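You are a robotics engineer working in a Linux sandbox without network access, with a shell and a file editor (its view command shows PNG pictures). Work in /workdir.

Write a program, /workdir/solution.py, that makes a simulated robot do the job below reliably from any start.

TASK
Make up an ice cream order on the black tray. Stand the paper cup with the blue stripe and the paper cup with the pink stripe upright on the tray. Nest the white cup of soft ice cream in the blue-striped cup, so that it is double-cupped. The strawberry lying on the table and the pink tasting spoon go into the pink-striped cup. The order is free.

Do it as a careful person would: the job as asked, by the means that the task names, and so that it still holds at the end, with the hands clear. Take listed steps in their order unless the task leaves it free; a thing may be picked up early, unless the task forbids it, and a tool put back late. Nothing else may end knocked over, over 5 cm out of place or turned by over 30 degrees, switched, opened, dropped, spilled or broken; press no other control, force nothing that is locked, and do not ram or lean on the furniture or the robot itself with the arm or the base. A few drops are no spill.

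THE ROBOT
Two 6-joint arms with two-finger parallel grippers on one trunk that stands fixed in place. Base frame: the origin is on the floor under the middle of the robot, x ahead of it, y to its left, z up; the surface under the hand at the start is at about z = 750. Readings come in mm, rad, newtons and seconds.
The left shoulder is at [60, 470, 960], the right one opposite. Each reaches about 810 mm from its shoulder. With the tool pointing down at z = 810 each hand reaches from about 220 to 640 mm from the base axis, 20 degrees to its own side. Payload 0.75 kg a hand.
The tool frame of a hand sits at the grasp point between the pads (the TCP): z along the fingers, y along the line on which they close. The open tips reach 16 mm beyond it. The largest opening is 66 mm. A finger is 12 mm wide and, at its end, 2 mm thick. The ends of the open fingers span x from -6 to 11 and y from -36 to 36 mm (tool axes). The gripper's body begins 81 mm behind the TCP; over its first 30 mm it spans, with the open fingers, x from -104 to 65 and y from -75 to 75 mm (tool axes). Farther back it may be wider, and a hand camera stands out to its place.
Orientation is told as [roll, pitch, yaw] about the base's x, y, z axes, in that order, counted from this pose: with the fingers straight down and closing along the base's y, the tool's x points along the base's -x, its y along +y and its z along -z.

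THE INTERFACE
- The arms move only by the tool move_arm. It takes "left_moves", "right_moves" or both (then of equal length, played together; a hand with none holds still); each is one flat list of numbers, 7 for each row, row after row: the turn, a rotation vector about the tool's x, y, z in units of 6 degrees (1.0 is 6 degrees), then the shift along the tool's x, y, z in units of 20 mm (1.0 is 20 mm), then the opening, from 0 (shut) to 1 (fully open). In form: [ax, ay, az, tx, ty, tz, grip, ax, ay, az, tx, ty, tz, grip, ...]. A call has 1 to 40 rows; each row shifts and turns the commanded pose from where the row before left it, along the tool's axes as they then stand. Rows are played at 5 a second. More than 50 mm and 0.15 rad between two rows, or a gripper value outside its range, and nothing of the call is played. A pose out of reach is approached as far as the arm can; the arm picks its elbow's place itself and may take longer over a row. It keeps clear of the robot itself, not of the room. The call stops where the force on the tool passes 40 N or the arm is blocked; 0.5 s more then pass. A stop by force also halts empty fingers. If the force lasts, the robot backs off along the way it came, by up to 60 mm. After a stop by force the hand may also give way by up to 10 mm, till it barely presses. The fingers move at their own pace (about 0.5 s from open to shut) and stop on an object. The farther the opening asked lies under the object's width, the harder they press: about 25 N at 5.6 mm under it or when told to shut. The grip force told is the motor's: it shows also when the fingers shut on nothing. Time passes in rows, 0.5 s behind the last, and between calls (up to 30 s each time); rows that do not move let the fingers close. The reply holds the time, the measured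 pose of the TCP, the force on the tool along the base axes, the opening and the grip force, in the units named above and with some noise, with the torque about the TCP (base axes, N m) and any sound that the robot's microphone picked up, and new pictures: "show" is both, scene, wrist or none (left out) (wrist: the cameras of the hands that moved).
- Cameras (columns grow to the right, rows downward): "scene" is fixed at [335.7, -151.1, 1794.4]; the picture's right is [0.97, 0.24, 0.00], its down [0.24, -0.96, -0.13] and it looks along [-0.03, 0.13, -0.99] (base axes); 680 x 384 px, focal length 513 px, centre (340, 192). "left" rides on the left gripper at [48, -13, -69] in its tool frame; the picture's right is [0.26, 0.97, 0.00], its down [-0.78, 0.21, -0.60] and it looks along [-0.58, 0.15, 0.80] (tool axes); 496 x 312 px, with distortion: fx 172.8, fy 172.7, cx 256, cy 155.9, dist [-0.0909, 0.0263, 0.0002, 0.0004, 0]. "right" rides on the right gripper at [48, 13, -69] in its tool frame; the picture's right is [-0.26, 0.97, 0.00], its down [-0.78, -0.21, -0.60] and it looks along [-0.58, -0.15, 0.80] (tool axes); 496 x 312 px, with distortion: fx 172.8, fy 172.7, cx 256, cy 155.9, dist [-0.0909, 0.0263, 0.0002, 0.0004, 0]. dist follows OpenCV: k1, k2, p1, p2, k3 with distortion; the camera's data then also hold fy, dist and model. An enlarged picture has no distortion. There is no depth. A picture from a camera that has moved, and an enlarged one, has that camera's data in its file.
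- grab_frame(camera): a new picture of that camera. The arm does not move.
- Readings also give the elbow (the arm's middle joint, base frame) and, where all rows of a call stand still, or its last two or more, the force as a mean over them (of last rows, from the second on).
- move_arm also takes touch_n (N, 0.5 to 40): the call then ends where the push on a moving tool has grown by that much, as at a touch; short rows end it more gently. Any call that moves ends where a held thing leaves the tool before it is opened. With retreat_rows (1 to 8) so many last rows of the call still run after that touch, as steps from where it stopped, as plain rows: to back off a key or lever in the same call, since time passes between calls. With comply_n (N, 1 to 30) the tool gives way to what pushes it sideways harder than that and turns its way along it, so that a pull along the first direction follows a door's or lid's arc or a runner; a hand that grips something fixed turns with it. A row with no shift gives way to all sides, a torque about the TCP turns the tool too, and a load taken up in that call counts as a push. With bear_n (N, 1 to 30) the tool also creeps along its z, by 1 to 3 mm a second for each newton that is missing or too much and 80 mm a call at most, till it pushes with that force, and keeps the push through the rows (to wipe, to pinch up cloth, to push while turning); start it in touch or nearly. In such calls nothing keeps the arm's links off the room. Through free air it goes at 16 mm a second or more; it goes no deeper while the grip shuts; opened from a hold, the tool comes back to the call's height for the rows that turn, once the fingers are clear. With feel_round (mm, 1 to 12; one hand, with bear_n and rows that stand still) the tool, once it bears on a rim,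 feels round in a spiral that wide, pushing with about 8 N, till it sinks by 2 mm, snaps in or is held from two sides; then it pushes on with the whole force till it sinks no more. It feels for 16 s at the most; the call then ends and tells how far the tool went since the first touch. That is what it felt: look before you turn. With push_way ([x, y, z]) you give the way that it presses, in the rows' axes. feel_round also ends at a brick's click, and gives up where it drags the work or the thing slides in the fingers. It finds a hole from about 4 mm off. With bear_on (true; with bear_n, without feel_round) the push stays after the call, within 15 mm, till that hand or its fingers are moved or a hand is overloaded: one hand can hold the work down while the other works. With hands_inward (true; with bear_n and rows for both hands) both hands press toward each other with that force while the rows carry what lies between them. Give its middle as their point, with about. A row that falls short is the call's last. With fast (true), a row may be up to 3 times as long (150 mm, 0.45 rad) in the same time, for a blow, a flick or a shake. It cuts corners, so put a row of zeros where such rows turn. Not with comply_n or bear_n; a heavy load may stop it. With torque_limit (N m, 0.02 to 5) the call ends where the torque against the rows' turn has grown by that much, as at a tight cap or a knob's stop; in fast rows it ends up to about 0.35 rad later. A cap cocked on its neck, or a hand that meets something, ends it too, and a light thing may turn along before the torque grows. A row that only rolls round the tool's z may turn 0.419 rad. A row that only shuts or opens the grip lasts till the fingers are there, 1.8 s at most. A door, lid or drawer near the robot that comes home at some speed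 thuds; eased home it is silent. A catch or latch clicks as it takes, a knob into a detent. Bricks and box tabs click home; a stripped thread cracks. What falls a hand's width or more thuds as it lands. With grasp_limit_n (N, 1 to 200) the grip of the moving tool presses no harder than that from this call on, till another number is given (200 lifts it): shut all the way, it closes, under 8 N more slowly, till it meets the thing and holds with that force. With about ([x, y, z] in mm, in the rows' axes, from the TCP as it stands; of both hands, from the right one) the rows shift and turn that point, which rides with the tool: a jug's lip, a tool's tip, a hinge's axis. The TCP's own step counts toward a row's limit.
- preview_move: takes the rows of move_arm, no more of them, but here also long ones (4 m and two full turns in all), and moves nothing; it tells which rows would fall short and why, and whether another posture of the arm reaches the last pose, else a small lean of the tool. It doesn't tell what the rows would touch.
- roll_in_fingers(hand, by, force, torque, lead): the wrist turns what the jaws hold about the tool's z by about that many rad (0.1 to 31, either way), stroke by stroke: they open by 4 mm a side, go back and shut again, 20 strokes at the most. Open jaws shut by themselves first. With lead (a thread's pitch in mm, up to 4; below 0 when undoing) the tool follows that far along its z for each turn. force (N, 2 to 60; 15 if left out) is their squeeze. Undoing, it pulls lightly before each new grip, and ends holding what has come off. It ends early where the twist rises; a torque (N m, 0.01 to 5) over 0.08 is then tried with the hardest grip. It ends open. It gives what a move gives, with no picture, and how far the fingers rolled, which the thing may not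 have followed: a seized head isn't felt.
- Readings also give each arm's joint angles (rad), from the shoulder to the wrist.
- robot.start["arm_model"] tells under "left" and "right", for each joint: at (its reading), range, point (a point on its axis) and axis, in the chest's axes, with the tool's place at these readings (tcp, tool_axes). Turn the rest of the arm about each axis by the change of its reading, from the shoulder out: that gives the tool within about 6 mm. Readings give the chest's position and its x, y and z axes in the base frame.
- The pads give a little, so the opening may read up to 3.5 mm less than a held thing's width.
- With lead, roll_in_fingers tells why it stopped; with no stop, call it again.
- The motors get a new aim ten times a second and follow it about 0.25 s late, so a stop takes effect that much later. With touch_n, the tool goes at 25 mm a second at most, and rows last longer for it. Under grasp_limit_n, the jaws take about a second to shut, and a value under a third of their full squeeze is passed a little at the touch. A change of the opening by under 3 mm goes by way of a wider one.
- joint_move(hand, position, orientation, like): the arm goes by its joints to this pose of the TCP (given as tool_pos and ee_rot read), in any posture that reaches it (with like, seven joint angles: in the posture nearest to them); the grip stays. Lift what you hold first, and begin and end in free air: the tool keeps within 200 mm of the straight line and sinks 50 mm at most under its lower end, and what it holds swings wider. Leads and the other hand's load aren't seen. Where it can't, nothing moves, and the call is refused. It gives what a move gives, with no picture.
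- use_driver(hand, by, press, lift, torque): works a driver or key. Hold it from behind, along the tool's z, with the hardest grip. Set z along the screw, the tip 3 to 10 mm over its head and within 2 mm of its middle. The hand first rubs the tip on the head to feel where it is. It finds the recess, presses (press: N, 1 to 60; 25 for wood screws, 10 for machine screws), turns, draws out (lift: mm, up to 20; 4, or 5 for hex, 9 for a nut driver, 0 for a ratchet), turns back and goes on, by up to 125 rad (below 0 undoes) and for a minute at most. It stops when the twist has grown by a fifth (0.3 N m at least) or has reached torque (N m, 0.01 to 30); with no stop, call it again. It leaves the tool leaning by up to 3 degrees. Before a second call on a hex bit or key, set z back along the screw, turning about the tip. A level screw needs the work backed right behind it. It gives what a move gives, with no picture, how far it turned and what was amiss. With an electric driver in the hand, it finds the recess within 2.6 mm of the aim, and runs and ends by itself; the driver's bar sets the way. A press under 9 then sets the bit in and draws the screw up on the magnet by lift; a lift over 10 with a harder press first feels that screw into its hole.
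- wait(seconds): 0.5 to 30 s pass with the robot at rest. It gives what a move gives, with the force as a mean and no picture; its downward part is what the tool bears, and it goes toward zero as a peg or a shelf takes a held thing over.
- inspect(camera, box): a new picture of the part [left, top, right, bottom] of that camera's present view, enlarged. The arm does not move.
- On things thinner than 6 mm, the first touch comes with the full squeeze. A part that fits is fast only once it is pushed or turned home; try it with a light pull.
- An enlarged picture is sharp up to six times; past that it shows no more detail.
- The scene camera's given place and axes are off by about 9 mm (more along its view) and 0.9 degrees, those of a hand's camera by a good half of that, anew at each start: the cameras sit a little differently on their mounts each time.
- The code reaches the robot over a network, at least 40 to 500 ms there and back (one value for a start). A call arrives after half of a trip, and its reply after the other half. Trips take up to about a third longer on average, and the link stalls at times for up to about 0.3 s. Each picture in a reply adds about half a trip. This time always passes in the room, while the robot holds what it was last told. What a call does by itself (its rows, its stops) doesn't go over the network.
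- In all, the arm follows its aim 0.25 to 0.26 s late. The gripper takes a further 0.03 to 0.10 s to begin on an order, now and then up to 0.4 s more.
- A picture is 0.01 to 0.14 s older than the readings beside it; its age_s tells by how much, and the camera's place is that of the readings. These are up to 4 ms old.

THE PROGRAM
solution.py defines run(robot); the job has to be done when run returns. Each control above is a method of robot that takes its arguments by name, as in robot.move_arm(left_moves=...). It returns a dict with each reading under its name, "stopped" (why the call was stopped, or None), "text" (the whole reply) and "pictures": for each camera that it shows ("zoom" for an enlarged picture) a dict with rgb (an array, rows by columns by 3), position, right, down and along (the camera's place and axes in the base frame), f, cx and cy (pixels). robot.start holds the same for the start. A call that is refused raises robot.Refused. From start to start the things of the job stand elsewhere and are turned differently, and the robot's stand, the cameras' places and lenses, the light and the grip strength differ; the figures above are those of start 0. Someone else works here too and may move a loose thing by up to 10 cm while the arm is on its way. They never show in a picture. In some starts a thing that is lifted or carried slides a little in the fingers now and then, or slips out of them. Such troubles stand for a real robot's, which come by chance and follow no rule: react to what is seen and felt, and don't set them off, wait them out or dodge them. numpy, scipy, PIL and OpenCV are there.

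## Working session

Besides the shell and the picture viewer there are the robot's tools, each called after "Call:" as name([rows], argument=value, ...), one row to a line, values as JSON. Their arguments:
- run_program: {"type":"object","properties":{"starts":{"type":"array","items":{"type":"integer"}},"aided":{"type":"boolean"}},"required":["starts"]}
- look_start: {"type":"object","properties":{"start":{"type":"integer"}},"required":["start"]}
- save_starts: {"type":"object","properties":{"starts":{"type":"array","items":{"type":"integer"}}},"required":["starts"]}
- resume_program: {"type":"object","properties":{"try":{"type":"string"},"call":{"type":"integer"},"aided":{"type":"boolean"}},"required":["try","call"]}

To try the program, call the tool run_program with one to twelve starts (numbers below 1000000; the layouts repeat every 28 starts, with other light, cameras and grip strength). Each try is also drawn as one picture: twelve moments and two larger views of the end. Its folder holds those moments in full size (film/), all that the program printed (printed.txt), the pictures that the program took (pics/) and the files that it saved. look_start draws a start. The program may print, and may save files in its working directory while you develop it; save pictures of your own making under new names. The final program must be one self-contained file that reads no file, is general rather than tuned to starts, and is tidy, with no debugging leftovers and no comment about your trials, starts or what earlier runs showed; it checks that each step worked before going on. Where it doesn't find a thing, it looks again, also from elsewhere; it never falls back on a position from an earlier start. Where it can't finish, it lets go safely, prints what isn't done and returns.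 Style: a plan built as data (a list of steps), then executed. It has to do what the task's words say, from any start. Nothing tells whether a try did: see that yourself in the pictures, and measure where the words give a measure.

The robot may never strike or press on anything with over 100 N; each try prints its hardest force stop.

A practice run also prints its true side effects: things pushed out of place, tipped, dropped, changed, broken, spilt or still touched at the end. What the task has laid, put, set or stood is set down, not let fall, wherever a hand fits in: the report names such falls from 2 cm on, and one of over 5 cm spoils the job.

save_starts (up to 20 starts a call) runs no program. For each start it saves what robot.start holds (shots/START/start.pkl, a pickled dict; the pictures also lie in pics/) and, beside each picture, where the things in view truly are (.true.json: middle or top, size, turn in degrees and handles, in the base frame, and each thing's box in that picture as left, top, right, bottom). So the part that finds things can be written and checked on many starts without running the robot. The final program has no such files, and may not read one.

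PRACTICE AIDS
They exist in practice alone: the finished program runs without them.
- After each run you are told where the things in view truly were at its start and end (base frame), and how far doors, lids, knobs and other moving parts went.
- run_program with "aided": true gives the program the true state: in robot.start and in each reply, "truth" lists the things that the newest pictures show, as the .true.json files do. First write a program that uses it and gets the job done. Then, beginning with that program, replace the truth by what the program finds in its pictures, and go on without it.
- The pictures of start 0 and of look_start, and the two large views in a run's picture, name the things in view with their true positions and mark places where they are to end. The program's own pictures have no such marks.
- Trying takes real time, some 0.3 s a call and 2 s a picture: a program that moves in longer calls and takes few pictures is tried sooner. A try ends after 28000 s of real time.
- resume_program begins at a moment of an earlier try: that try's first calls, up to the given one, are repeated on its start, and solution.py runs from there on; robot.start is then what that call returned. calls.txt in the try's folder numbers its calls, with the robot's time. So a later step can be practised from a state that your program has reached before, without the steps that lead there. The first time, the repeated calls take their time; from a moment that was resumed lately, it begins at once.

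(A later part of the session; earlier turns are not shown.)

```bash
cd /workdir; cat src/a_cam.py src/b_level.py src/c_mount.py
```

```text
import copy
import re
from collections import Counter, defaultdict, namedtuple

import cv2
import numpy as np
from scipy import ndimage
from scipy.optimize import least_squares
from scipy.spatial.transform import Rotation

TABLE = 750.0


def turn(rotvec):
    return Rotation.from_rotvec(np.reshape(rotvec, (-1, 3))).as_matrix().reshape(np.shape(rotvec) + (3,))


class View:
    """A picture with its camera. The columns of `axes` are right, down and along."""

    def __init__(self, picture):
        self.rgb = np.ascontiguousarray(picture["rgb"], np.uint8)
        self.place = np.array(picture["position"], float)
        u, _, vt = np.linalg.svd(np.column_stack([picture[k] for k in ("right", "down", "along")]))
        self.axes = u @ vt
        self.matrix = np.array([[picture["f"], 0, picture["cx"] - 0.5],
                                [0, picture.get("fy", picture["f"]), picture["cy"] - 0.5], [0, 0, 1.0]])
        self.dist = np.array(picture.get("dist", np.zeros(5)), float)
        self.usable, self.tints = np.ones(self.rgb.shape[:2], np.uint8), None

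    def pixels_of_local(self, local):
        depth = np.maximum(local[..., 2], 1e-3)
        x, y = np.clip(local[..., 0] / depth, -3, 3), np.clip(local[..., 1] / depth, -3, 3)
        k1, k2, p1, p2, k3 = self.dist
        r = x * x + y * y
        s = 1 + r * (k1 + r * (k2 + r * k3))
        x, y = x * s + 2 * p1 * x * y + p2 * (r + 2 * x * x), y * s + p1 * (r + 2 * y * y) + 2 * p2 * x * y
        return np.stack([x * self.matrix[0, 0] + self.matrix[0, 2], y * self.matrix[1, 1] + self.matrix[1, 2]], -1)

    def pixels(self, points):
        return self.pixels_of_local((np.asarray(points, float) - self.place) @ self.axes)

    def local_rays(self, pixels):
        flat = cv2.undistortPointsIter(np.asarray(pixels, float).reshape(-1, 1, 2), self.matrix, self.dist, None, None,
                                       (cv2.TERM_CRITERIA_COUNT, 30, 0)).reshape(-1, 2)
        return np.column_stack([flat, np.ones(len(flat))])

    def on_plane(self, pixels, z):
        rays = self.local_rays(pixels) @ self.axes.T
        return self.place + rays * ((z - self.place[2]) / np.minimum(rays[:, 2], -1e-3))[:, None]

    def sample(self, image, points):
        """The image's values at a 2-D array of points, and which of them it really shows."""
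        uv = self.pixels(points).astype(np.float32)
        seen = cv2.remap(self.usable, uv[..., 0], uv[..., 1], cv2.INTER_NEAREST) > 0
        return cv2.remap(image, uv[..., 0], uv[..., 1], cv2.INTER_LINEAR, borderMode=cv2.BORDER_REPLICATE), seen

    def silhouette(self, local):
        """A mask of the pixels that a convex body covers, given its corners in the camera's own axes."""
        mask = np.zeros_like(self.usable)
        local = local[local[:, 2] > 5]
        if len(local):
            cv2.fillConvexPoly(mask, cv2.convexHull(np.round(self.pixels_of_local(local)).astype(np.int32)), 1)
        return mask > 0

    def covered_by(self, points):
        return self.silhouette((points - self.place) @ self.axes)

    def grain(self, points):
        """Millimetres of a level surface that one pixel spans at these points, the longer way."""
        offset = points - self.place
        distance = np.linalg.norm(offset, axis=-1)
        along = np.maximum(offset @ self.axes[:, 2], 1e-3)
        return along / self.matrix[0, 0] * distance / np.maximum(-offset[..., 2], 1e-3)


def level_grid(low, high, z, step=1.0):
    x, y = np.meshgrid(np.arange(low[0], high[0], step), np.arange(low[1], high[1], step))
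    return np.stack([x, y, np.full_like(x, z)], -1)
STRIPE_PITCH = 40.4


def stripe_slip(x):
    """A distance across the cloth's stripes, less the whole stripes in it."""
    return (x + STRIPE_PITCH / 2) % STRIPE_PITCH - STRIPE_PITCH / 2


def brightness(view):
    return np.log(view.rgb.astype(np.float32).mean(2) + 15)


def stripe_marks(view, middle, reach):
    """Pixels on the middle lines of the cloth's dark stripes, which run roughly along y."""
    grid = level_grid(middle - reach, middle + reach, TABLE)
    image, seen = view.sample(brightness(view), grid)
    seen = cv2.erode((seen & (view.grain(grid) < 5)).astype(np.uint8), np.ones((9, 27), np.uint8)) > 0
    image = cv2.blur(cv2.morphologyEx(image, cv2.MORPH_OPEN, np.ones((9, 1), np.uint8)), (1, 7))
    wide_only = cv2.morphologyEx(image, cv2.MORPH_CLOSE, np.ones((1, 5), np.uint8))
    flank = cv2.blur(image, (5, 1))
    left, right = np.roll(flank, 10, 1), np.roll(flank, -10, 1)
    depth = np.minimum(left, right) - wide_only
    ridge = cv2.GaussianBlur(image, (0, 0), 6, sigmaY=0.1) - cv2.GaussianBlur(image, (0, 0), 3, sigmaY=0.1)
    before, after = np.roll(ridge, 1, 1), np.roll(ridge, -1, 1)
    found = seen & (ridge > before) & (ridge >= after) & (depth > 0.12) & (np.abs(left - right) < depth)
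    found &= ridge > 0.7 * cv2.dilate(ridge * seen, np.ones((1, 51), np.uint8))
    rows, cols = np.nonzero(found)
    spacing = np.clip(3 * view.grain(grid[rows, cols]), 3, 12).astype(int)
    rows, cols = rows[rows % spacing == 0], cols[rows % spacing == 0]
    a, b, c = before[rows, cols], ridge[rows, cols], after[rows, cols]
    points = grid[rows, cols]
    points[:, 0] += 0.5 * (a - c) / (a - 2 * b + c)
    return view.pixels(points)


def level_by_stripes(view, middle, reach, turn_doubt, height_doubt):
    """Corrects the view's axes and height so that the cloth's stripes come out parallel and evenly spaced.
    Returns the stripes' x offset, or None (and changes nothing) where too few stripes are seen."""
    marks = stripe_marks(view, middle, reach)
    if len(marks) < 60:
        return None
    rays, next_u, next_v = (view.local_rays(marks + d) @ view.axes.T for d in ((0, 0), (1, 0), (0, 1)))
    height = view.place[2] - TABLE

    def across(rays, rotations, rises):
        turned = rays @ np.swapaxes(rotations, -1, -2)
        return view.place[0] + turned[..., 0] * (height + rises) / np.maximum(-turned[..., 2], 0.02)

    here = across(rays, np.eye(3), 0)
    per_pixel = np.hypot(across(next_u, np.eye(3), 0) - here, across(next_v, np.eye(3), 0) - here)
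    near = np.argsort(per_pixel)[:int(0.6 * len(marks))]
    near = near[::max(1, len(near) // 250)]
    steps = np.linspace(-2, 2, 9)
    guesses = np.stack(np.meshgrid(steps, steps, steps, steps[::2]), -1).reshape(-1, 4)
    doubt = np.array([turn_doubt] * 3 + [height_doubt])
    scaled = guesses * doubt
    waves = np.exp(2j * np.pi / STRIPE_PITCH * across(rays[near], turn(scaled[:, :3]), scaled[:, 3:])).mean(1)

    def misfit(x, chosen):
        off = stripe_slip(across(rays[chosen], turn(x[:3] * turn_doubt), x[3] * height_doubt) - x[4])
        return np.concatenate([off / (0.5 * per_pixel[chosen] + 0.2), 2 * x[:4]])

    best = None
    for k in [len(guesses) // 2, *np.argsort(0.004 * (guesses ** 2).sum(1) - np.abs(waves))[:3]]:
        x = np.append(guesses[k], np.angle(waves[k]) * STRIPE_PITCH / (2 * np.pi))
        for chosen, width in ((near, 2), (slice(None), 2), (slice(None), 1)):
            fit = least_squares(misfit, x, args=(chosen,), loss="cauchy", f_scale=width, max_nfev=25,
                                bounds=([-3.5] * 4 + [-np.inf], [3.5] * 4 + [np.inf]))
            x = fit.x
        if best is None or fit.cost < best.cost:
            best = fit
    good = np.abs(best.fun[:-4]) < 2
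    if good.sum() < 50 or good.mean() < 0.7 or np.abs(best.x[:4]).max() > 3.4:
        return None
    view.axes = turn(best.x[:3] * turn_doubt) @ view.axes
    view.place = view.place + [0, 0, best.x[3] * height_doubt]
    return stripe_slip(best.x[4])
# One finger's outline as the hand camera sees it (tool axes; y counts outward from the jaw's opening).
FINGER_OUTLINE = np.array([[-18.5, 4.5, -31.5], [-2.2, 0.2, 16.4], [7.5, 0.6, 16.4], [12.8, 12.1, -9.5]])


def read_at(image, pixels):
    return ndimage.map_coordinates(image, [pixels[..., 1], pixels[..., 0]], order=1, mode="nearest")


def fit_mount(view, image, place, axes, opening):
    """The hand camera's true place and axes in the tool frame, from the outline of the open fingers in
    `image`. `place` and `axes` are the nominal ones."""
    points, tangents, signs = [], [], []
    for sign in (-1, 1):
        corners = (FINGER_OUTLINE + [0, opening / 2, 0]) * [1, sign, 1]
        for a, b, count, skip in zip(corners, corners[1:], (16, 4, 12), (0.06, 0.25, 0.06)):
            points += list(a + np.linspace(skip, 1 - skip, count)[:, None] * (b - a))
            tangents += [(b - a) / np.linalg.norm(b - a)] * count
            signs += [[sign]] * count
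    points, tangents, signs = np.array(points), np.array(tangents), np.array(signs)

    def outline(place, axes):
        at = view.pixels_of_local((points - place) @ axes)
        way = view.pixels_of_local((points + 0.1 * tangents - place) @ axes) - at
        return at, way[..., ::-1] * [1, -1] * signs / np.linalg.norm(way, axis=-1, keepdims=True)

    image = np.clip(image / np.percentile(image, 80), 0.3, 0.65).astype(np.float32)
    image, soft = (cv2.GaussianBlur(image, (0, 0), blur) for blur in (0.7, 1.6))
    sideways = np.arange(-10, 10.1)
    shifts = np.stack(np.meshgrid(sideways, sideways, np.arange(-24, 28, 2)), -1).reshape(-1, 3) @ axes.T
    at, outward = outline(place + shifts[:, None], axes)
    contrast = read_at(soft, at + 3 * outward) - read_at(soft, at - 3 * outward)
    x = np.append(shifts[contrast.mean(1).argmax()], np.zeros(3))
    for width in (7, 5, 3):
        at, outward = outline(place + x[:3], turn(x[3:] / 150) @ axes)
        steps = np.arange(-width, width + 0.01, 0.25)
        slope = ndimage.gaussian_filter1d(read_at(image, at[:, None] + steps[:, None] * outward[:, None]), 2, order=1)
        peak = slope.argmax(1)
        clear = (peak > 0) & (peak < len(steps) - 1) & (slope.max(1) > 0.006)
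        edge = at + steps[peak][:, None] * outward

        def misfit(x):
            off = ((outline(place + x[:3], turn(x[3:] / 150) @ axes)[0] - edge) * outward).sum(1)
            return np.append(off[clear] / 0.6, x[3:])

        x = least_squares(misfit, x, loss="soft_l1").x
    return place + x[:3], turn(x[3:] / 150) @ axes
```

```bash
cd /workdir; cat src/d_kin.py src/e_arm.py
```

```text
SIGN = {"left": -1.0, "right": 1.0}
SHOULDER = {"left": np.array([60.0, 470, 960]), "right": np.array([60.0, -470, 960])}
UPPER_ARM, UPPER_ARM_BEND, FOREARM, HAND = 305.9, 0.1974, 300.0, 200.0
TIP = 16.4
TIPS = np.array([2.6, 0, TIP])
UP = np.array([0, 0, 1.0])
POINTING_DOWN = np.diag([-1.0, 1, -1])


def about_z(angle):
    return turn(np.multiply.outer(angle, [0, 0, 1.0]))


def about_y(angle):
    return turn(np.multiply.outer(angle, [0, 1.0, 0]))


def tool_axes(heading, tilt, spin=0.0):
    """Tool axes with the fingers leaning `tilt` from straight down toward `heading`, spun about themselves."""
    return about_z(heading) @ about_y(-np.asarray(tilt)) @ about_z(spin) @ POINTING_DOWN


def forward(side, q, lean=np.eye(3)):
    """TCP and tool axes for joint angles (..., 6) of an arm whose foot is tilted by `lean`."""
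    q, s = np.asarray(q, float), SIGN[side]
    base = lean @ about_z(s * q[..., 0])
    forearm = base @ about_y(q[..., 1] + q[..., 2])
    axes = forearm @ about_z(s * q[..., 3]) @ about_y(q[..., 4]) @ about_z(s * q[..., 5])
    upper = base @ about_y(q[..., 1] + UPPER_ARM_BEND)
    return SHOULDER[side] + UPPER_ARM * upper[..., 2] + FOREARM * forearm[..., 2] + HAND * axes[..., 2], axes


def inverse(side, tcp, axes, lean=np.eye(3)):
    """Joint angles for tool poses (elbow up, wrist bent forward); NaN where out of reach."""
    s = SIGN[side]
    wrist = (tcp - HAND * axes[..., 2] - SHOULDER[side]) @ lean
    span = np.linalg.norm(wrist, axis=-1)
    near = np.clip(span, 20, UPPER_ARM + FOREARM - 0.01)
    heading = np.arctan2(wrist[..., 1], wrist[..., 0])
    line = np.arccos(wrist[..., 2] / span)
    upper = line - np.arccos((UPPER_ARM ** 2 + near ** 2 - FOREARM ** 2) / (2 * UPPER_ARM * near))
    fore = line + np.arccos((FOREARM ** 2 + near ** 2 - UPPER_ARM ** 2) / (2 * FOREARM * near))
    m = np.swapaxes(lean @ about_z(heading) @ about_y(fore), -1, -2) @ axes
    q = np.stack([s * heading, upper - UPPER_ARM_BEND, fore - upper + UPPER_ARM_BEND,
                  s * np.arctan2(m[..., 1, 2], m[..., 0, 2]), np.arccos(np.clip(m[..., 2, 2], -1, 1)),
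                  s * np.arctan2(m[..., 2, 1], -m[..., 2, 0])], -1)
    return np.where((span == near)[..., None], q, np.nan)


def stretch(q):
    """The distance from shoulder to wrist."""
    return np.sqrt(UPPER_ARM ** 2 + FOREARM ** 2 + 2 * UPPER_ARM * FOREARM * np.cos(q[..., 2] - UPPER_ARM_BEND))


def angle_between(a, b):
    return np.arccos(np.clip(((a * b).sum((-1, -2)) - 1) / 2, -1, 1))


def turning_onto(a, b):
    """The rotation vector that takes direction a to direction b."""
    axis = np.cross(a, b)
    sine = np.maximum(np.linalg.norm(axis, axis=-1, keepdims=True), 1e-9)
    return axis / sine * np.arctan2(sine, (a * b).sum(-1, keepdims=True))


def carried(points, tcp, axes):
    """Points of the tool frame at each of the poses."""
    return tcp[..., None, :] + points @ np.swapaxes(axes, -1, -2)


def finger_points(opening, backs=np.arange(0, 80, 11)):
    """Points round both fingers' cross-sections at these distances behind the tips, in the tool frame."""
    return np.array([[TIPS + [edge * min(4.8 + 0.385 * back, 30), sign * (opening / 2 + face), -back]
                      for back in backs for edge in (-1, 0, 1) for face in (0.085 * back, min(2 + 0.39 * back, 24))]
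                     for sign in (-1, 1)])


def box_points(low, high):
    sides = [np.linspace(a, b, int((b - a) / 30) + 2) for a, b in zip(low, high)]
    points = np.stack(np.meshgrid(*sides), -1).reshape(-1, 3)
    return points[((points == low) | (points == high)).any(1)]


# The gripper's rail, camera, motor housing and wrist, in the tool frame.
HAND_PARTS = [box_points((-30, -76, -108), (42, 76, -78)), box_points((42, -25, -95), (70, 25, -70)),
              box_points((-110, -35, -150), (-60, 35, -100)), box_points((-42, -36, -240), (42, 36, -105))]
HAND_BODY = np.vstack(HAND_PARTS)
FULLY_OPEN, LEAST_CHANGE = 66.0, 3.0


class Trouble(Exception):
    """A step did not go as planned."""


class ForceStop(Trouble):
    """The robot ended a move for the force that it read."""


class Arm:
    """One arm. Poses given to it and told by it are true ones: the joints' hidden offsets and the shift
    and lean of its foot are learnt from the hand camera, and the friction from how far each joint trails its
    command. `width` is the opening that the jaws are told, and `free_width` the one that lets go of what they are at."""

    def __init__(self, robot, side):
        self.robot, self.side = robot, side
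        self.read(robot.start)
        self.command, self.width, self.free_width = None, FULLY_OPEN, FULLY_OPEN
        self.offsets, self.shift, self.lean, self.sightings = np.zeros(6), np.zeros(3), np.eye(3), []
        self.extra_lead, self.push = np.zeros((2, 6)), np.zeros(6)
        self.held = self.grip = None
        self.camera = View(robot.start["pictures"][side])
        tcp, axes = self.read_pose
        self.nominal_mount = self.mount = (self.camera.place - tcp) @ axes, axes.T @ self.camera.axes
        self.open_fingers = self.camera.rgb.mean(2)

    def read(self, reply):
        axes = Rotation.from_euler("xyz", reply[self.side + "_ee_rot"]).as_matrix() @ POINTING_DOWN
        self.read_pose = np.array(reply[self.side + "_tool_pos"], float), axes
        self.read_q = inverse(self.side, *self.read_pose)
        self.opening, self.squeeze = float(reply[self.side + "_opening"]), float(reply[self.side + "_gripper_force"])
        self.reply = reply

    @property
    def q(self):
        return self.read_q + self.offsets

    @property
    def pose(self):
        tcp, axes = forward(self.side, self.q, self.lean)
        return tcp + self.shift, axes

    def joints(self, tcp, axes):
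        return inverse(self.side, tcp - self.shift, axes, self.lean)

    def load(self):
        """The points of what the hand holds, in the tool frame."""
        return (self.held.body - self.grip.tcp) @ self.grip.axes if self.held else np.zeros((0, 3))

    def bodies(self):
        """Convex bodies that enclose the hand, what it holds and the arm's links."""
        tcp, axes = self.pose
        joints = [tcp - HAND * axes[:, 2], self.reply[self.side + "_elbow"], SHOULDER[self.side]]
        ball = box_points((-42, -42, -42), (42, 42, 42))
        hand = [*HAND_PARTS, np.vstack([*finger_points(self.opening), self.load()])]
        return [tcp + part @ axes.T for part in hand] + [np.vstack([a + ball, b + ball]) for a, b in zip(joints, joints[1:])]

    def lead(self, q):
        """How far each joint's command has to lead it, to lower (first row) or raise (second row) its angle."""
        forearm = np.sin(q[1] + q[2])
        weight = 25 * np.sin(q[1] + UPPER_ARM_BEND) + 20 * forearm
        return self.extra_lead + np.array([[-2.5, -12 - weight, -8 - 12 * forearm, -3, -5, -3],
                                           [2.5, 4 - 0.2 * weight, 12 - 9 * forearm, 3, 5, 3]]) / 1000

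    def jump(self, tcp, axes):
        """Goes to a pose by the joints, which also makes the commanded pose known."""
        q = self.joints(tcp, axes)
        push = self.lead(q).mean(0)
        command = forward(self.side, q - self.offsets + push)
        angles = Rotation.from_matrix(command[1] @ POINTING_DOWN).as_euler("xyz")
        for _ in range(3):
            try:
                self.read(self.robot.joint_move(hand=self.side, position=command[0].tolist(), orientation=angles.tolist(),
                                                like=np.insert(q, 2, 0).tolist()))
            except self.robot.Refused as refusal:
                raise Trouble(f"the {self.side} arm refused a move: {refusal}")
            self.command, self.push = self.read_pose if self.reply["stopped"] else command, push
            if "left the tool" not in (self.reply["stopped"] or ""):
                break

    def play(self, commands, resumes=5, **options):
        """Sends the arm through commanded poses, in as many rows and calls as that takes. Where a thing is
        reported as lost but has only slid in the fingers, the move goes on."""
        rows, ends, (start, start_axes) = [], [], self.command
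        for tcp, axes in commands:
            spin = Rotation.from_matrix(start_axes.T @ axes).as_rotvec()
            count = int(max(np.linalg.norm(tcp - start) / 48, np.linalg.norm(spin) / 0.145)) + 1
            for k in range(count):
                shift = (tcp - start) @ start_axes @ turn(spin * k / count) / count
                rows.append([*np.degrees(spin / count) / 6, *shift / 20, self.width / FULLY_OPEN])
            start, start_axes, ends = tcp, axes, ends + [len(rows)]
        self.command = start, start_axes
        for k in range(0, len(rows), 40):
            self.read(self.robot.move_arm(**{self.side + "_moves": np.ravel(rows[k:k + 40]).round(6).tolist()}, **options))
            why = self.reply["stopped"] or ("out of reach" in self.reply["text"] and "a pose was out of reach")
            if not why:
                continue
            reply = self.reply
            self.jump(*self.pose)
            if "left the tool" not in why:
                raise (ForceStop if "force" in why else Trouble)(f"the {self.side} arm stopped short: {why}")
            if self.held:
                if not (resumes and self.holds()):
                    raise Trouble(f"the {self.held.name} slipped from the {self.side} hand")
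                row = k + int(re.search(r"\d+|$", why).group() or 1)
                return self.play(commands[np.searchsorted(ends, row):], resumes - 1, **options)
            return reply
        return self.reply

    def holds(self):
        """Whether the thing is still in the fingers; it also notes how it sits there now."""
        grip = self.held.grip_now(self)
        self.grip = grip or self.grip
        return grip is not None

    def at_rest(self):
        """The command under which no joint creeps."""
        self.push = self.lead(self.q).mean(0)
        return forward(self.side, self.read_q + self.push)

    def follow(self, path, learn=True):
        """Plays a path of true joint angles, one row each, leading every joint by its friction."""
        commands, before, travel = [], self.q, np.zeros(6)
        for q in path:
            step, before, lead = q - before, q, self.lead(q)
            travel = np.where(step * travel < 0, step, travel + step)
            share = np.clip((np.abs(travel) - 0.001) / 0.004, 0, 1)
            self.push += share * (np.where(travel > 0, lead[1], lead[0]) - self.push)
            commands.append(forward(self.side, q - self.offsets + self.push))
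        start = self.read_q
        self.play(commands)
        if learn and stretch(self.q) < 560 and self.q[4] > 0.4:
            for j in np.nonzero((np.abs(travel) > 0.015) & (np.abs(self.read_q - start) > 0.008))[0]:
                self.extra_lead[int(travel[j] > 0), j] += 0.3 * np.clip(path[-1, j] - self.q[j], -0.008, 0.008)

    def line(self, tcp, axes, step, learn=True):
        """Moves straight, by `step` mm a row. Near full stretch the joints' friction alone may read as a
        force that stops the arm; there it goes on after a stop."""
        for tries_left in (2, 1, 0):
            start, start_axes = self.pose
            spin = Rotation.from_matrix(axes @ start_axes.T).as_rotvec()
            count = int(max(np.linalg.norm(tcp - start) / step, np.linalg.norm(spin) / 0.1)) + 1
            share = np.arange(1, count + 1)[:, None] / count
            path = self.joints(start + share * (tcp - start), turn(share * spin) @ start_axes)
            if np.isnan(path).any():
                raise Trouble(f"the {self.side} arm can't reach {np.round(tcp)}")
            try:
                return self.follow(path, learn)
            except ForceStop:
                if not (tries_left and stretch(self.q) > 520):
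                    raise

    def settle(self, tcp, axes, tolerance, tries):
        """Nudges the joints until the TCP is on the spot."""
        goal = self.joints(tcp, axes)
        for _ in range(tries):
            if np.isnan(goal).any() or np.linalg.norm(tcp - self.pose[0]) < tolerance:
                break
            miss, lead = goal - self.q, 0.8 * self.lead(goal) + 0.2 * self.lead(goal).mean(0)
            held = inverse(self.side, *self.command) - self.read_q
            needed = np.where(miss > 0, np.maximum(held, lead[1]), np.minimum(held, lead[0]))
            self.push = np.clip(np.where(np.abs(miss) > 0.0015, needed, held), lead[0] - 0.02, lead[1] + 0.02)
            if np.isnan(self.push).any():
                self.push = lead.mean(0)
            self.play([forward(self.side, goal - self.offsets + self.push)])

    def fingers(self, width, rows, **options):
        """Sets the jaws while the arm stands still."""
        self.play([self.at_rest()])
        self.width = width
        self.play([self.command] * rows, **options)

    def open_to(self, width):
        """The jaws ignore an order too near their present opening, so they may have to shut a little first.
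        Where they are wedged inside a cup, they ease off again."""
        for _ in range(4):
            if abs(self.opening - width) < 1 and abs(self.width - width) < 1 and self.squeeze < 1.5:
                return
            if width + LEAST_CHANGE > FULLY_OPEN and abs(self.opening - width) < LEAST_CHANGE + 0.6:
                self.fingers(self.opening - 4, 3, grasp_limit_n=200)
            self.fingers(width, 5)
        if self.opening < width - 1:
            self.fingers(max(self.opening - LEAST_CHANGE - 0.5, 0), 3)
        if self.squeeze > 1.5:
            raise Trouble(f"the {self.side} hand doesn't open")

    def pinch_up(self, widths, force, least_width):
        """Shuts the fingers by stages while their tips bear lightly on the table, and lifts them off it.
        A thing that they catch thinner than it should be has rolled over, and they leave it there."""
        rest = self.at_rest()
        for self.width in widths:
            self.play([rest] * 5, bear_n=3, grasp_limit_n=force)
        if self.opening < least_width:
            self.width = widths[0]
            self.play([rest] * 3)
        self.play([(rest[0] + rise * UP, rest[1]) for rise in (10, 20, 30, 40)])
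        self.jump(*self.pose)

    def open_view(self, with_load=False):
        """The pixels of the hand camera that show the room, and with it what the fingers hold if so asked."""
        hidden = np.zeros_like(self.camera.usable)
        for body in [*finger_points(self.opening), *[self.load()] * (not with_load)]:
            hidden |= self.camera.silhouette((body - self.mount[0]) @ self.mount[1])
        return 1 - cv2.dilate(hidden, np.ones((7, 7), np.uint8))

    def view_of(self, picture, with_load=False):
        view, (tcp, axes) = View(picture), self.pose
        view.usable, view.place, view.axes = self.open_view(with_load), tcp + axes @ self.mount[0], axes @ self.mount[1]
        return view

    def snapshot(self):
        """A picture of what the hand holds."""
        return self.view_of(self.robot.grab_frame(camera=self.side)["pictures"][self.side], with_load=True)

    def look(self, stripe_offset):
        """A picture from the hand camera with its true pose; it also improves the joints' offsets."""
        picture = self.play([self.at_rest()], show="wrist")["pictures"][self.side]
        if self.opening > FULLY_OPEN - 1 and len(self.sightings) < 2:
            self.open_fingers = np.maximum(self.open_fingers, picture["rgb"].mean(2))
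            self.mount = fit_mount(View(picture), self.open_fingers, *self.nominal_mount, FULLY_OPEN)
        view = self.view_of(picture)
        doubt = (0.02, 3) if len(self.sightings) > 1 else (0.05, 7)
        seen = level_by_stripes(view, view.place[:2], 400, *doubt)
        if seen is not None and stripe_offset is not None:
            self.sightings.append((self.read_q, view.place + [stripe_slip(stripe_offset - seen), 0, 0], view.axes))
            self.calibrate()
        return self.view_of(picture)

    def calibrate(self):
        """Fits offsets, shift and lean to the hand camera's poses; the stripes tell all of a pose but its y."""
        q, places, cameras = (np.array(column) for column in zip(*self.sightings))
        axes = cameras @ self.mount[1].T
        tcps = places - axes @ self.mount[0]

        def misfit(x):
            tcp, model = forward(self.side, q + x[:6], turn([*x[8:], 0]))
            off = np.column_stack([(tcp - tcps)[:, ::2] + x[6:8], Rotation.from_matrix(
                model @ np.swapaxes(axes, 1, 2)).as_rotvec() / 0.004])
            return np.concatenate([1.5 * off.ravel(), x / [0.008, 0.008, 0.008, 0.05, 0.05, 0.05, 5, 2, 0.007, 0.007]])

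        start = np.concatenate([self.offsets, self.shift[::2], Rotation.from_matrix(self.lean).as_rotvec()[:2]])
        x = least_squares(misfit, start, loss="soft_l1", f_scale=1.5, x_scale="jac").x
        self.offsets, self.shift[::2], self.lean = x[:6], x[6:8], turn([*x[8:], 0])
```

```bash
cd /workdir; cat src/f_see.py
```

```text
CUP_HEIGHT, FOOT_RADIUS, WALL_SLOPE, RIM_RADIUS, BEAD = 72.2, 24.2, 0.15, 35.2, 1.2
NESTING, STRIPE_HEIGHT = 26.0, 48.0
WORKSPACE = np.array([[170.0, -650], [850, 650]])
AROUND = np.linspace(0, 2 * np.pi, 24, endpoint=False)


def circle(radius, z, angles):
    return np.stack(np.broadcast_arrays(radius * np.cos(angles), radius * np.sin(angles), z), -1)


class Edges:
    """A view's edges at one blur, for matching outlines against them. An outline scores less where less
    than the share `enough` of it is in sight."""

    def __init__(self, view, blur, enough=0.75):
        self.view, self.blur, self.enough = view, blur, enough
        image = cv2.GaussianBlur(brightness(view), (0, 0), blur)
        slope = np.dstack([cv2.Sobel(image, -1, 1, 0), cv2.Sobel(image, -1, 0, 1)]) * blur / 8
        self.field = slope / np.sqrt((slope ** 2).sum(2, keepdims=True) + 0.02 ** 2)
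        red, blue = np.moveaxis(tints(view), -1, 0)
        self.glare = np.float32(view.rgb[..., 1] >= 248)
        self.cream = np.float32(np.clip((-blue - 0.06) / 0.06, 0, 1) * (red < 0.19) * (view.rgb.max(2) > 80) * (1 - self.glare))

    def match(self, lines):
        """How well the edges follow each of N outlines. Each line is (corners of shape (N, M, 3), kind): an
        "edge" of either sense, a bright "ridge", the border of something "dark" on its left, or "plain" paper."""
        total = length_in_all = length_seen = 0
        for corners, kind in lines:
            uv = self.view.pixels(corners).astype(np.float32)
            way, middle = np.diff(uv, axis=1), (uv[:, 1:] + uv[:, :-1]) / 2
            length = np.linalg.norm(way, axis=-1) + 1e-6
            left = way[..., ::-1] * np.float32([1, -1]) / length[..., None]
            if kind == "ridge":
                distance = np.linalg.norm(corners[:, :1] - self.view.place, axis=-1, keepdims=True)
                half = np.hypot(BEAD * self.view.matrix[0, 0] / distance, self.blur + 0.3).astype(np.float32)
                right_side, left_side = ((self.at(middle + s * half * left) * left).sum(-1) for s in (-1, 1))
                agreement = 0.7 * right_side * np.abs(right_side) - 0.3 * left_side * np.abs(left_side)
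            else:
                edge = self.at(middle)
                across = (edge * left).sum(-1)
                agreement = -across * np.abs(across) if kind == "dark" else 2 * (kind == "edge") * across ** 2 - (edge ** 2).sum(-1)
            seen = length * cv2.remap(self.view.usable, middle, None, cv2.INTER_NEAREST)
            total = total + (agreement * seen).sum(1)
            length_in_all, length_seen = length_in_all + length.sum(1), length_seen + seen.sum(1)
        return total / np.maximum(length_seen, self.enough * length_in_all)

    def at(self, pixels):
        return cv2.remap(self.field, pixels, None, cv2.INTER_LINEAR)


def cup_outline(view, feet, count, kind, attitudes=np.eye(3)):
    """The lines that cups with their feet at `feet` (N, 3) show to a view. Their kind is "empty", "full" of
    ice cream, or "double": with a full cup nested in them."""
    feet, top = feet[:, None], CUP_HEIGHT + NESTING * (kind == "double")
    offset = (view.place - feet) @ attitudes
    facing, away = np.arctan2(offset[..., 1], offset[..., 0]), np.linalg.norm(offset[..., :2], axis=-1)
    side = np.arccos(np.clip((FOOT_RADIUS + WALL_SLOPE * offset[..., 2]) / away, -1, 1))
    arc = np.clip(np.pi / 2 + (8 if kind == "empty" else 0.8) * (offset[..., 2] - top) / away, np.pi / 2, np.pi)
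    heights = np.linspace(0, 0.85 * CUP_HEIGHT, count // 4 + 1) * np.minimum(side, 1)
    lines = [(circle(RIM_RADIUS, top, facing + arc * np.linspace(-1, 1, count + 1)), "ridge"),
             (circle(FOOT_RADIUS, 0.0, facing + side * np.linspace(-1, 1, count // 4 + 1)), "edge"),
             *((circle(FOOT_RADIUS + WALL_SLOPE * heights, heights, facing + s * side), "edge") for s in (-1, 1))]
    if kind == "double":
        lines.append((circle(RIM_RADIUS, CUP_HEIGHT, facing + side * np.linspace(-1, 1, count // 2 + 1)), "ridge"))
    return [(feet + corners @ np.swapaxes(attitudes, -1, -2), sort) for corners, sort in lines]


def climb(score, start, steps, rounds=3):
    """The best parameters near `start` on ever finer grids, and their score."""
    grid = np.stack(np.meshgrid(*[np.arange(-3, 4) * step if step else [0] for step in steps]), -1).reshape(-1, len(steps))
    for k in range(rounds):
        scores = score(start + grid / 2.5 ** k)
        start = start + grid[scores.argmax()] / 2.5 ** k
    return start, scores.max()


def tints(view):
    """Per pixel, how much redder than green and how much bluer than green it is than the grey cloth."""
    if view.tints is None:
        image = np.log(cv2.GaussianBlur(view.rgb.astype(np.float32), (0, 0), 0.6) + 12)
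        tint = image[..., ::2] - image[..., 1:2]
        light = cv2.GaussianBlur(view.rgb.max(2), (0, 0), 1.5)
        cloth = level_grid((200, -650), (850, 650), TABLE, 6.0)
        values, seen = view.sample(np.dstack([tint, light.astype(np.float32)]), cloth)
        seen &= (values[..., 2] > 70) & (values[..., 2] < 245)
        weights = view.grain(cloth)[seen] ** -2.0
        chosen = np.searchsorted(np.cumsum(weights), np.linspace(0, 0.999, 1000) * weights.sum())
        view.tints = tint - (np.median(values[seen][chosen, :2], axis=0) if seen.any() else 0)
    return view.tints


def colour_mask(view, colour):
    red, blue = np.moveaxis(tints(view), -1, 0)
    light = view.rgb.max(2)
    return (view.usable > 0) & {
        "red": (red > 0.6) & (blue < 0.25 * red) & (blue > -0.3 * red),
        "pink": (red > 0.17) & (blue > 0.2 * red) & (blue < 0.9 * red) & (light > 60),
        "blue": (red < -0.15) & (blue > 0.1),
        "green": (red < -0.05) & (blue < -0.25)}[colour]


def share_of(view, image, points):
    """For each row of points (N, M, 3), the image's mean over those that the view shows."""
    values, seen = view.sample(image, points)
    return (values * seen).sum(1) / np.maximum(seen.sum(1), 0.6 * points.shape[1])


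def cup_score(edges, feet, kind, count):
    """How well cups of a kind at these feet agree with a picture, in outline and filling."""
    lines = cup_outline(edges.view, feet, count, kind)
    rim = lines[0][0][:, ::count // 10] - feet[:, None]
    swirl = feet[:, None] + np.concatenate([rim * [0.72, 0.72, 1] + 6 * UP, rim[:, ::2] * [0.3, 0.3, 1] + 15 * UP], 1)
    outline = edges.match(lines)
    creamy = share_of(edges.view, edges.cream, swirl) / np.maximum(1 - share_of(edges.view, edges.glare, swirl), 0.3)
    return outline - np.maximum(creamy - 0.25, 0) if kind == "empty" else (outline + 0.25) * np.minimum(creamy / 0.8, 1)


def fit_cup(edges, foot, kind, step):
    """The foot near a guess at which a cup scores best, and the score."""
    near = np.linalg.norm(foot - edges.view.place) < 1.8 * edges.view.matrix[0, 0]
    return climb(lambda feet: cup_score(edges, feet, kind, 60) - 0.002 * (feet[:, 2] - foot[2]) ** 2, foot, [step, step, 0.8 * near])


def fit_held_cup(view, foot, attitude, pivot, kind):
    """Foot, attitude and score of a cup that may have slid and swung in the fingers, whose tips are at `pivot`
    in its own frame and close along its y. An empty one is seen from above, which doesn't show a swing."""
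    full = kind == "full"

    def posed(x):
        attitudes = attitude @ turn(np.insert(x[:, 3:], 2, 0, 1))
        return foot + (pivot + x[:, :3]) @ attitude.T - attitudes @ pivot, attitudes

    def improve(edges, start, steps):
        def score(x):
            feet, attitudes = posed(x)
            lines, middles = cup_outline(view, feet, 40, kind, attitudes), (feet + 40 * attitudes[..., 2])[:, None]
            inside = [(middles + (1 - 0.05 * edges.blur) * (corners - middles), "plain") for corners, _ in lines[1:]]
            return edges.match(lines) + 0.6 * full * edges.match(inside) - ((x / [50, 12, 50, 0.5, 1.2]) ** 2).sum(1)
        return climb(score, start, np.multiply(steps, [1, 1, 1, full, full]), 2)

    coarse, fine = Edges(view, 2.5, 0.5), Edges(view, 1.2, 0.5)
    starts = [np.zeros(5), *(improve(coarse, np.zeros(5), [3, 0, 3, *swing])[0] for swing in ((0, 0), (0.04, 0.1)))]
    x, _ = max((improve(fine, start, [0.8, 0, 0.8, 0, 0.02]) for start in starts), key=lambda fit: fit[1])
    for steps in ([0.6, 0.6, 0, 0.015, 0], [0, 0.4, 0.5, 0.01, 0], [0.5, 0, 0.5, 0, 0.012]):
        x, score = improve(fine, x, steps)
    feet, attitudes = posed(x[None])
    return feet[0], attitudes[0], score


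def find_cups(view, middle, reach, z, kind):
    """Upright cups of a kind that stand at height z within `reach` of `middle`: (foot, score) pairs, the
    best first."""
    grain = np.linalg.norm(np.append(middle, z + CUP_HEIGHT) - view.place) / view.matrix[0, 0]
    step = max(3.0, 1.5 * grain)
    grid = level_grid(np.maximum(middle - reach, WORKSPACE[0]), np.minimum(middle + reach, WORKSPACE[1]), z, step)
    coarse, fine = Edges(view, np.clip(0.55 * step / grain, 0.8, 2.5)), Edges(view, 0.9)
    scores = np.array([cup_score(coarse, row, kind, 20) for row in grid])
    peaks = np.argwhere((scores == ndimage.maximum_filter(scores, 5)) & (scores > 0.15))
    found = [fit_cup(fine, grid[peak], kind, step / 2) for peak in sorted(map(tuple, peaks), key=lambda peak: -scores[peak])[:16]]
    found.sort(key=lambda cup: -cup[1])
    return [cup for k, cup in enumerate(found) if all(np.linalg.norm(cup[0] - other[0]) > 60 for other in found[:k])]


def is_stripe(tint, colour):
    red, blue = tint[..., 0], tint[..., 1]
    return (red > 0.2) & (blue > 0.15 * red) if colour == "pink" else (red < -0.17) & (blue > 0.1)


def stripe_colour(view, foot):
    """The colour of the stripe on a cup, "pink" or "blue"; None if it is neither or out of sight."""
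    offset = view.place - foot
    if np.linalg.norm(offset[:2]) < 0.55 * (offset[2] - STRIPE_HEIGHT):
        return None
    facing = np.arctan2(offset[1], offset[0]) + np.linspace(-0.6, 0.6, 13)
    tint, seen = view.sample(tints(view), foot + circle(31.5, STRIPE_HEIGHT + np.array([[-3], [0], [3]]), facing))
    return next((colour for colour in ("pink", "blue") if (is_stripe(tint, colour) & seen).mean() > 0.4), None)


def area_in_cup(view, foot, colour):
    """Square millimetres of a colour that show in a cup's mouth."""
    mouth = foot + circle(29.0, CUP_HEIGHT, AROUND)
    count = (colour_mask(view, colour) & view.covered_by(mouth)).sum()
    return count * (np.linalg.norm(mouth.mean(0) - view.place) / view.matrix[0, 0]) ** 2


def patches(mask):
    """The pixels of each patch of a mask, and of each group of patches that only narrow gaps part."""
    found = {}
    for gap in (2, 7):
        labels = ndimage.label(cv2.dilate(mask.astype(np.uint8), np.ones((gap, gap), np.uint8)), np.ones((3, 3)))[0] * mask
        for rows, cols in ndimage.value_indices(labels, ignore_value=0).values():
            found[rows[0], cols[0], len(rows)] = np.column_stack([cols, rows])
    return found.values()


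def find_shapes(view, mask, model, height, floor_at, tolerance, stalk=None):
    """Fits the outline of a model that lies on the floor to each patch of the mask: (middle, yaw, misfit)
    triples, the best first. A misfit under 1 is a whole, clear sighting. `stalk` are green points of the model."""
    green = cv2.dilate(colour_mask(view, "green").astype(np.float32), np.ones((3, 3), np.uint8))
    found = []
    for patch in patches(mask):
        pixels = cv2.convexHull(patch.astype(np.int32))[:, 0]
        middle = view.on_plane(pixels.mean(0), TABLE + height)[0]
        middle = view.on_plane(pixels.mean(0), floor_at(middle) + height)[0]
        distance = np.linalg.norm(middle - view.place)
        grain = distance / view.matrix[0, 0]
        inside = (WORKSPACE[0] < middle[:2]).all() and (middle[:2] < WORKSPACE[1]).all()
        if not (inside and 170 < len(patch) * grain ** 2 < 6000 and view.grain(middle) < 4.5):
            continue
        sight = (middle - view.place) / distance
        ways = circle(1, 0, AROUND)[:, :2] @ np.linalg.svd(sight[None])[2][1:]

        def extent(rays):
            return (distance * (rays @ ways.T) / (rays @ sight)[:, None]).max(0)

        def placed(points, x):
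            return points @ about_z(x[2]).T + [x[0], x[1], middle[2]]

        def misfit(x):
            return np.append(extent(placed(model, x) - view.place) + x[3] * grain - seen, x[3])

        def doubt(fit):
            return fit.fun.std() - (0 if stalk is None else share_of(view, green, placed(stalk, fit.x)[None])[0])

        seen = extent(view.local_rays(pixels) @ view.axes.T)
        fit = min((least_squares(misfit, [*middle[:2], yaw, 0], max_nfev=20) for yaw in AROUND[::4]), key=doubt)
        found.append((np.append(fit.x[:2], middle[2]), fit.x[2], fit.fun.std() / np.hypot(tolerance, 0.4 * grain)))
    return sorted(found, key=lambda shape: shape[2])


TRAY_SIZE, TRAY_RIM, TRAY_FLOOR = np.array([125.0, 80.0]), TABLE + 15, TABLE + 4
TRAY_ANGLES = np.linspace(0, 2 * np.pi, 65)
TRAY_OUTLINE = circle(1 / np.linalg.norm([np.cos(TRAY_ANGLES), np.sin(TRAY_ANGLES)], 14, axis=0), 0, TRAY_ANGLES) * [*TRAY_SIZE, 0]


def guess_tray(view):
    """Where the picture best shows a dark patch of the tray's size: x, y and the yaw of its long side."""
    grid = level_grid((200, -450), (950, 450), TRAY_RIM, 5.0)
    image, seen = view.sample(cv2.GaussianBlur(brightness(view), (0, 0), 0.8), grid)
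    dark = np.clip((np.percentile(image[seen] if seen.any() else image, 65) - image - 0.3) / 0.2, -1, 1) * seen
    around = level_grid((-175, -175), (176, 176), 0, 5.0)
    yaws, responses = np.radians(np.arange(0, 180, 6)), []
    for yaw in yaws:
        beyond = (np.abs(around @ about_z(yaw))[..., :2] - TRAY_SIZE).max(-1)
        inner, outer = (beyond < 0) & (beyond > -25), (beyond > 0) & (beyond < 25)
        responses.append(cv2.filter2D(dark, -1, (inner / inner.sum() - outer / outer.sum()).astype(np.float32)))
    k, *peak = np.unravel_index(np.argmax(responses), np.shape(responses))
    return np.append(grid[tuple(peak)][:2], yaws[k])


def fit_tray(view, pose):
    """The tray's x, y and yaw near a guess, and how well its rim matches there. A stripe of the cloth looks
    much like a rim, so the fit begins at several places."""
    def rim_match(blur):
        edges = Edges(view, blur, 0.5)
        return lambda x: edges.match([(TRAY_OUTLINE @ np.swapaxes(about_z(x[:, 2]), 1, 2)
                                       + np.insert(x[:, None, :2], 2, TRAY_RIM, -1), "dark")])

    coarse, fine = rim_match(2.0), rim_match(1.0)
    starts = [climb(coarse, pose + [x, y, 0], [3, 3, 0.025], 2)[0] for x in (0, -20, 20) for y in (0, -20, 20)]
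    return max((climb(fine, start, [1, 1, 0.008], 2) for start in starts), key=lambda fit: fit[1])
```

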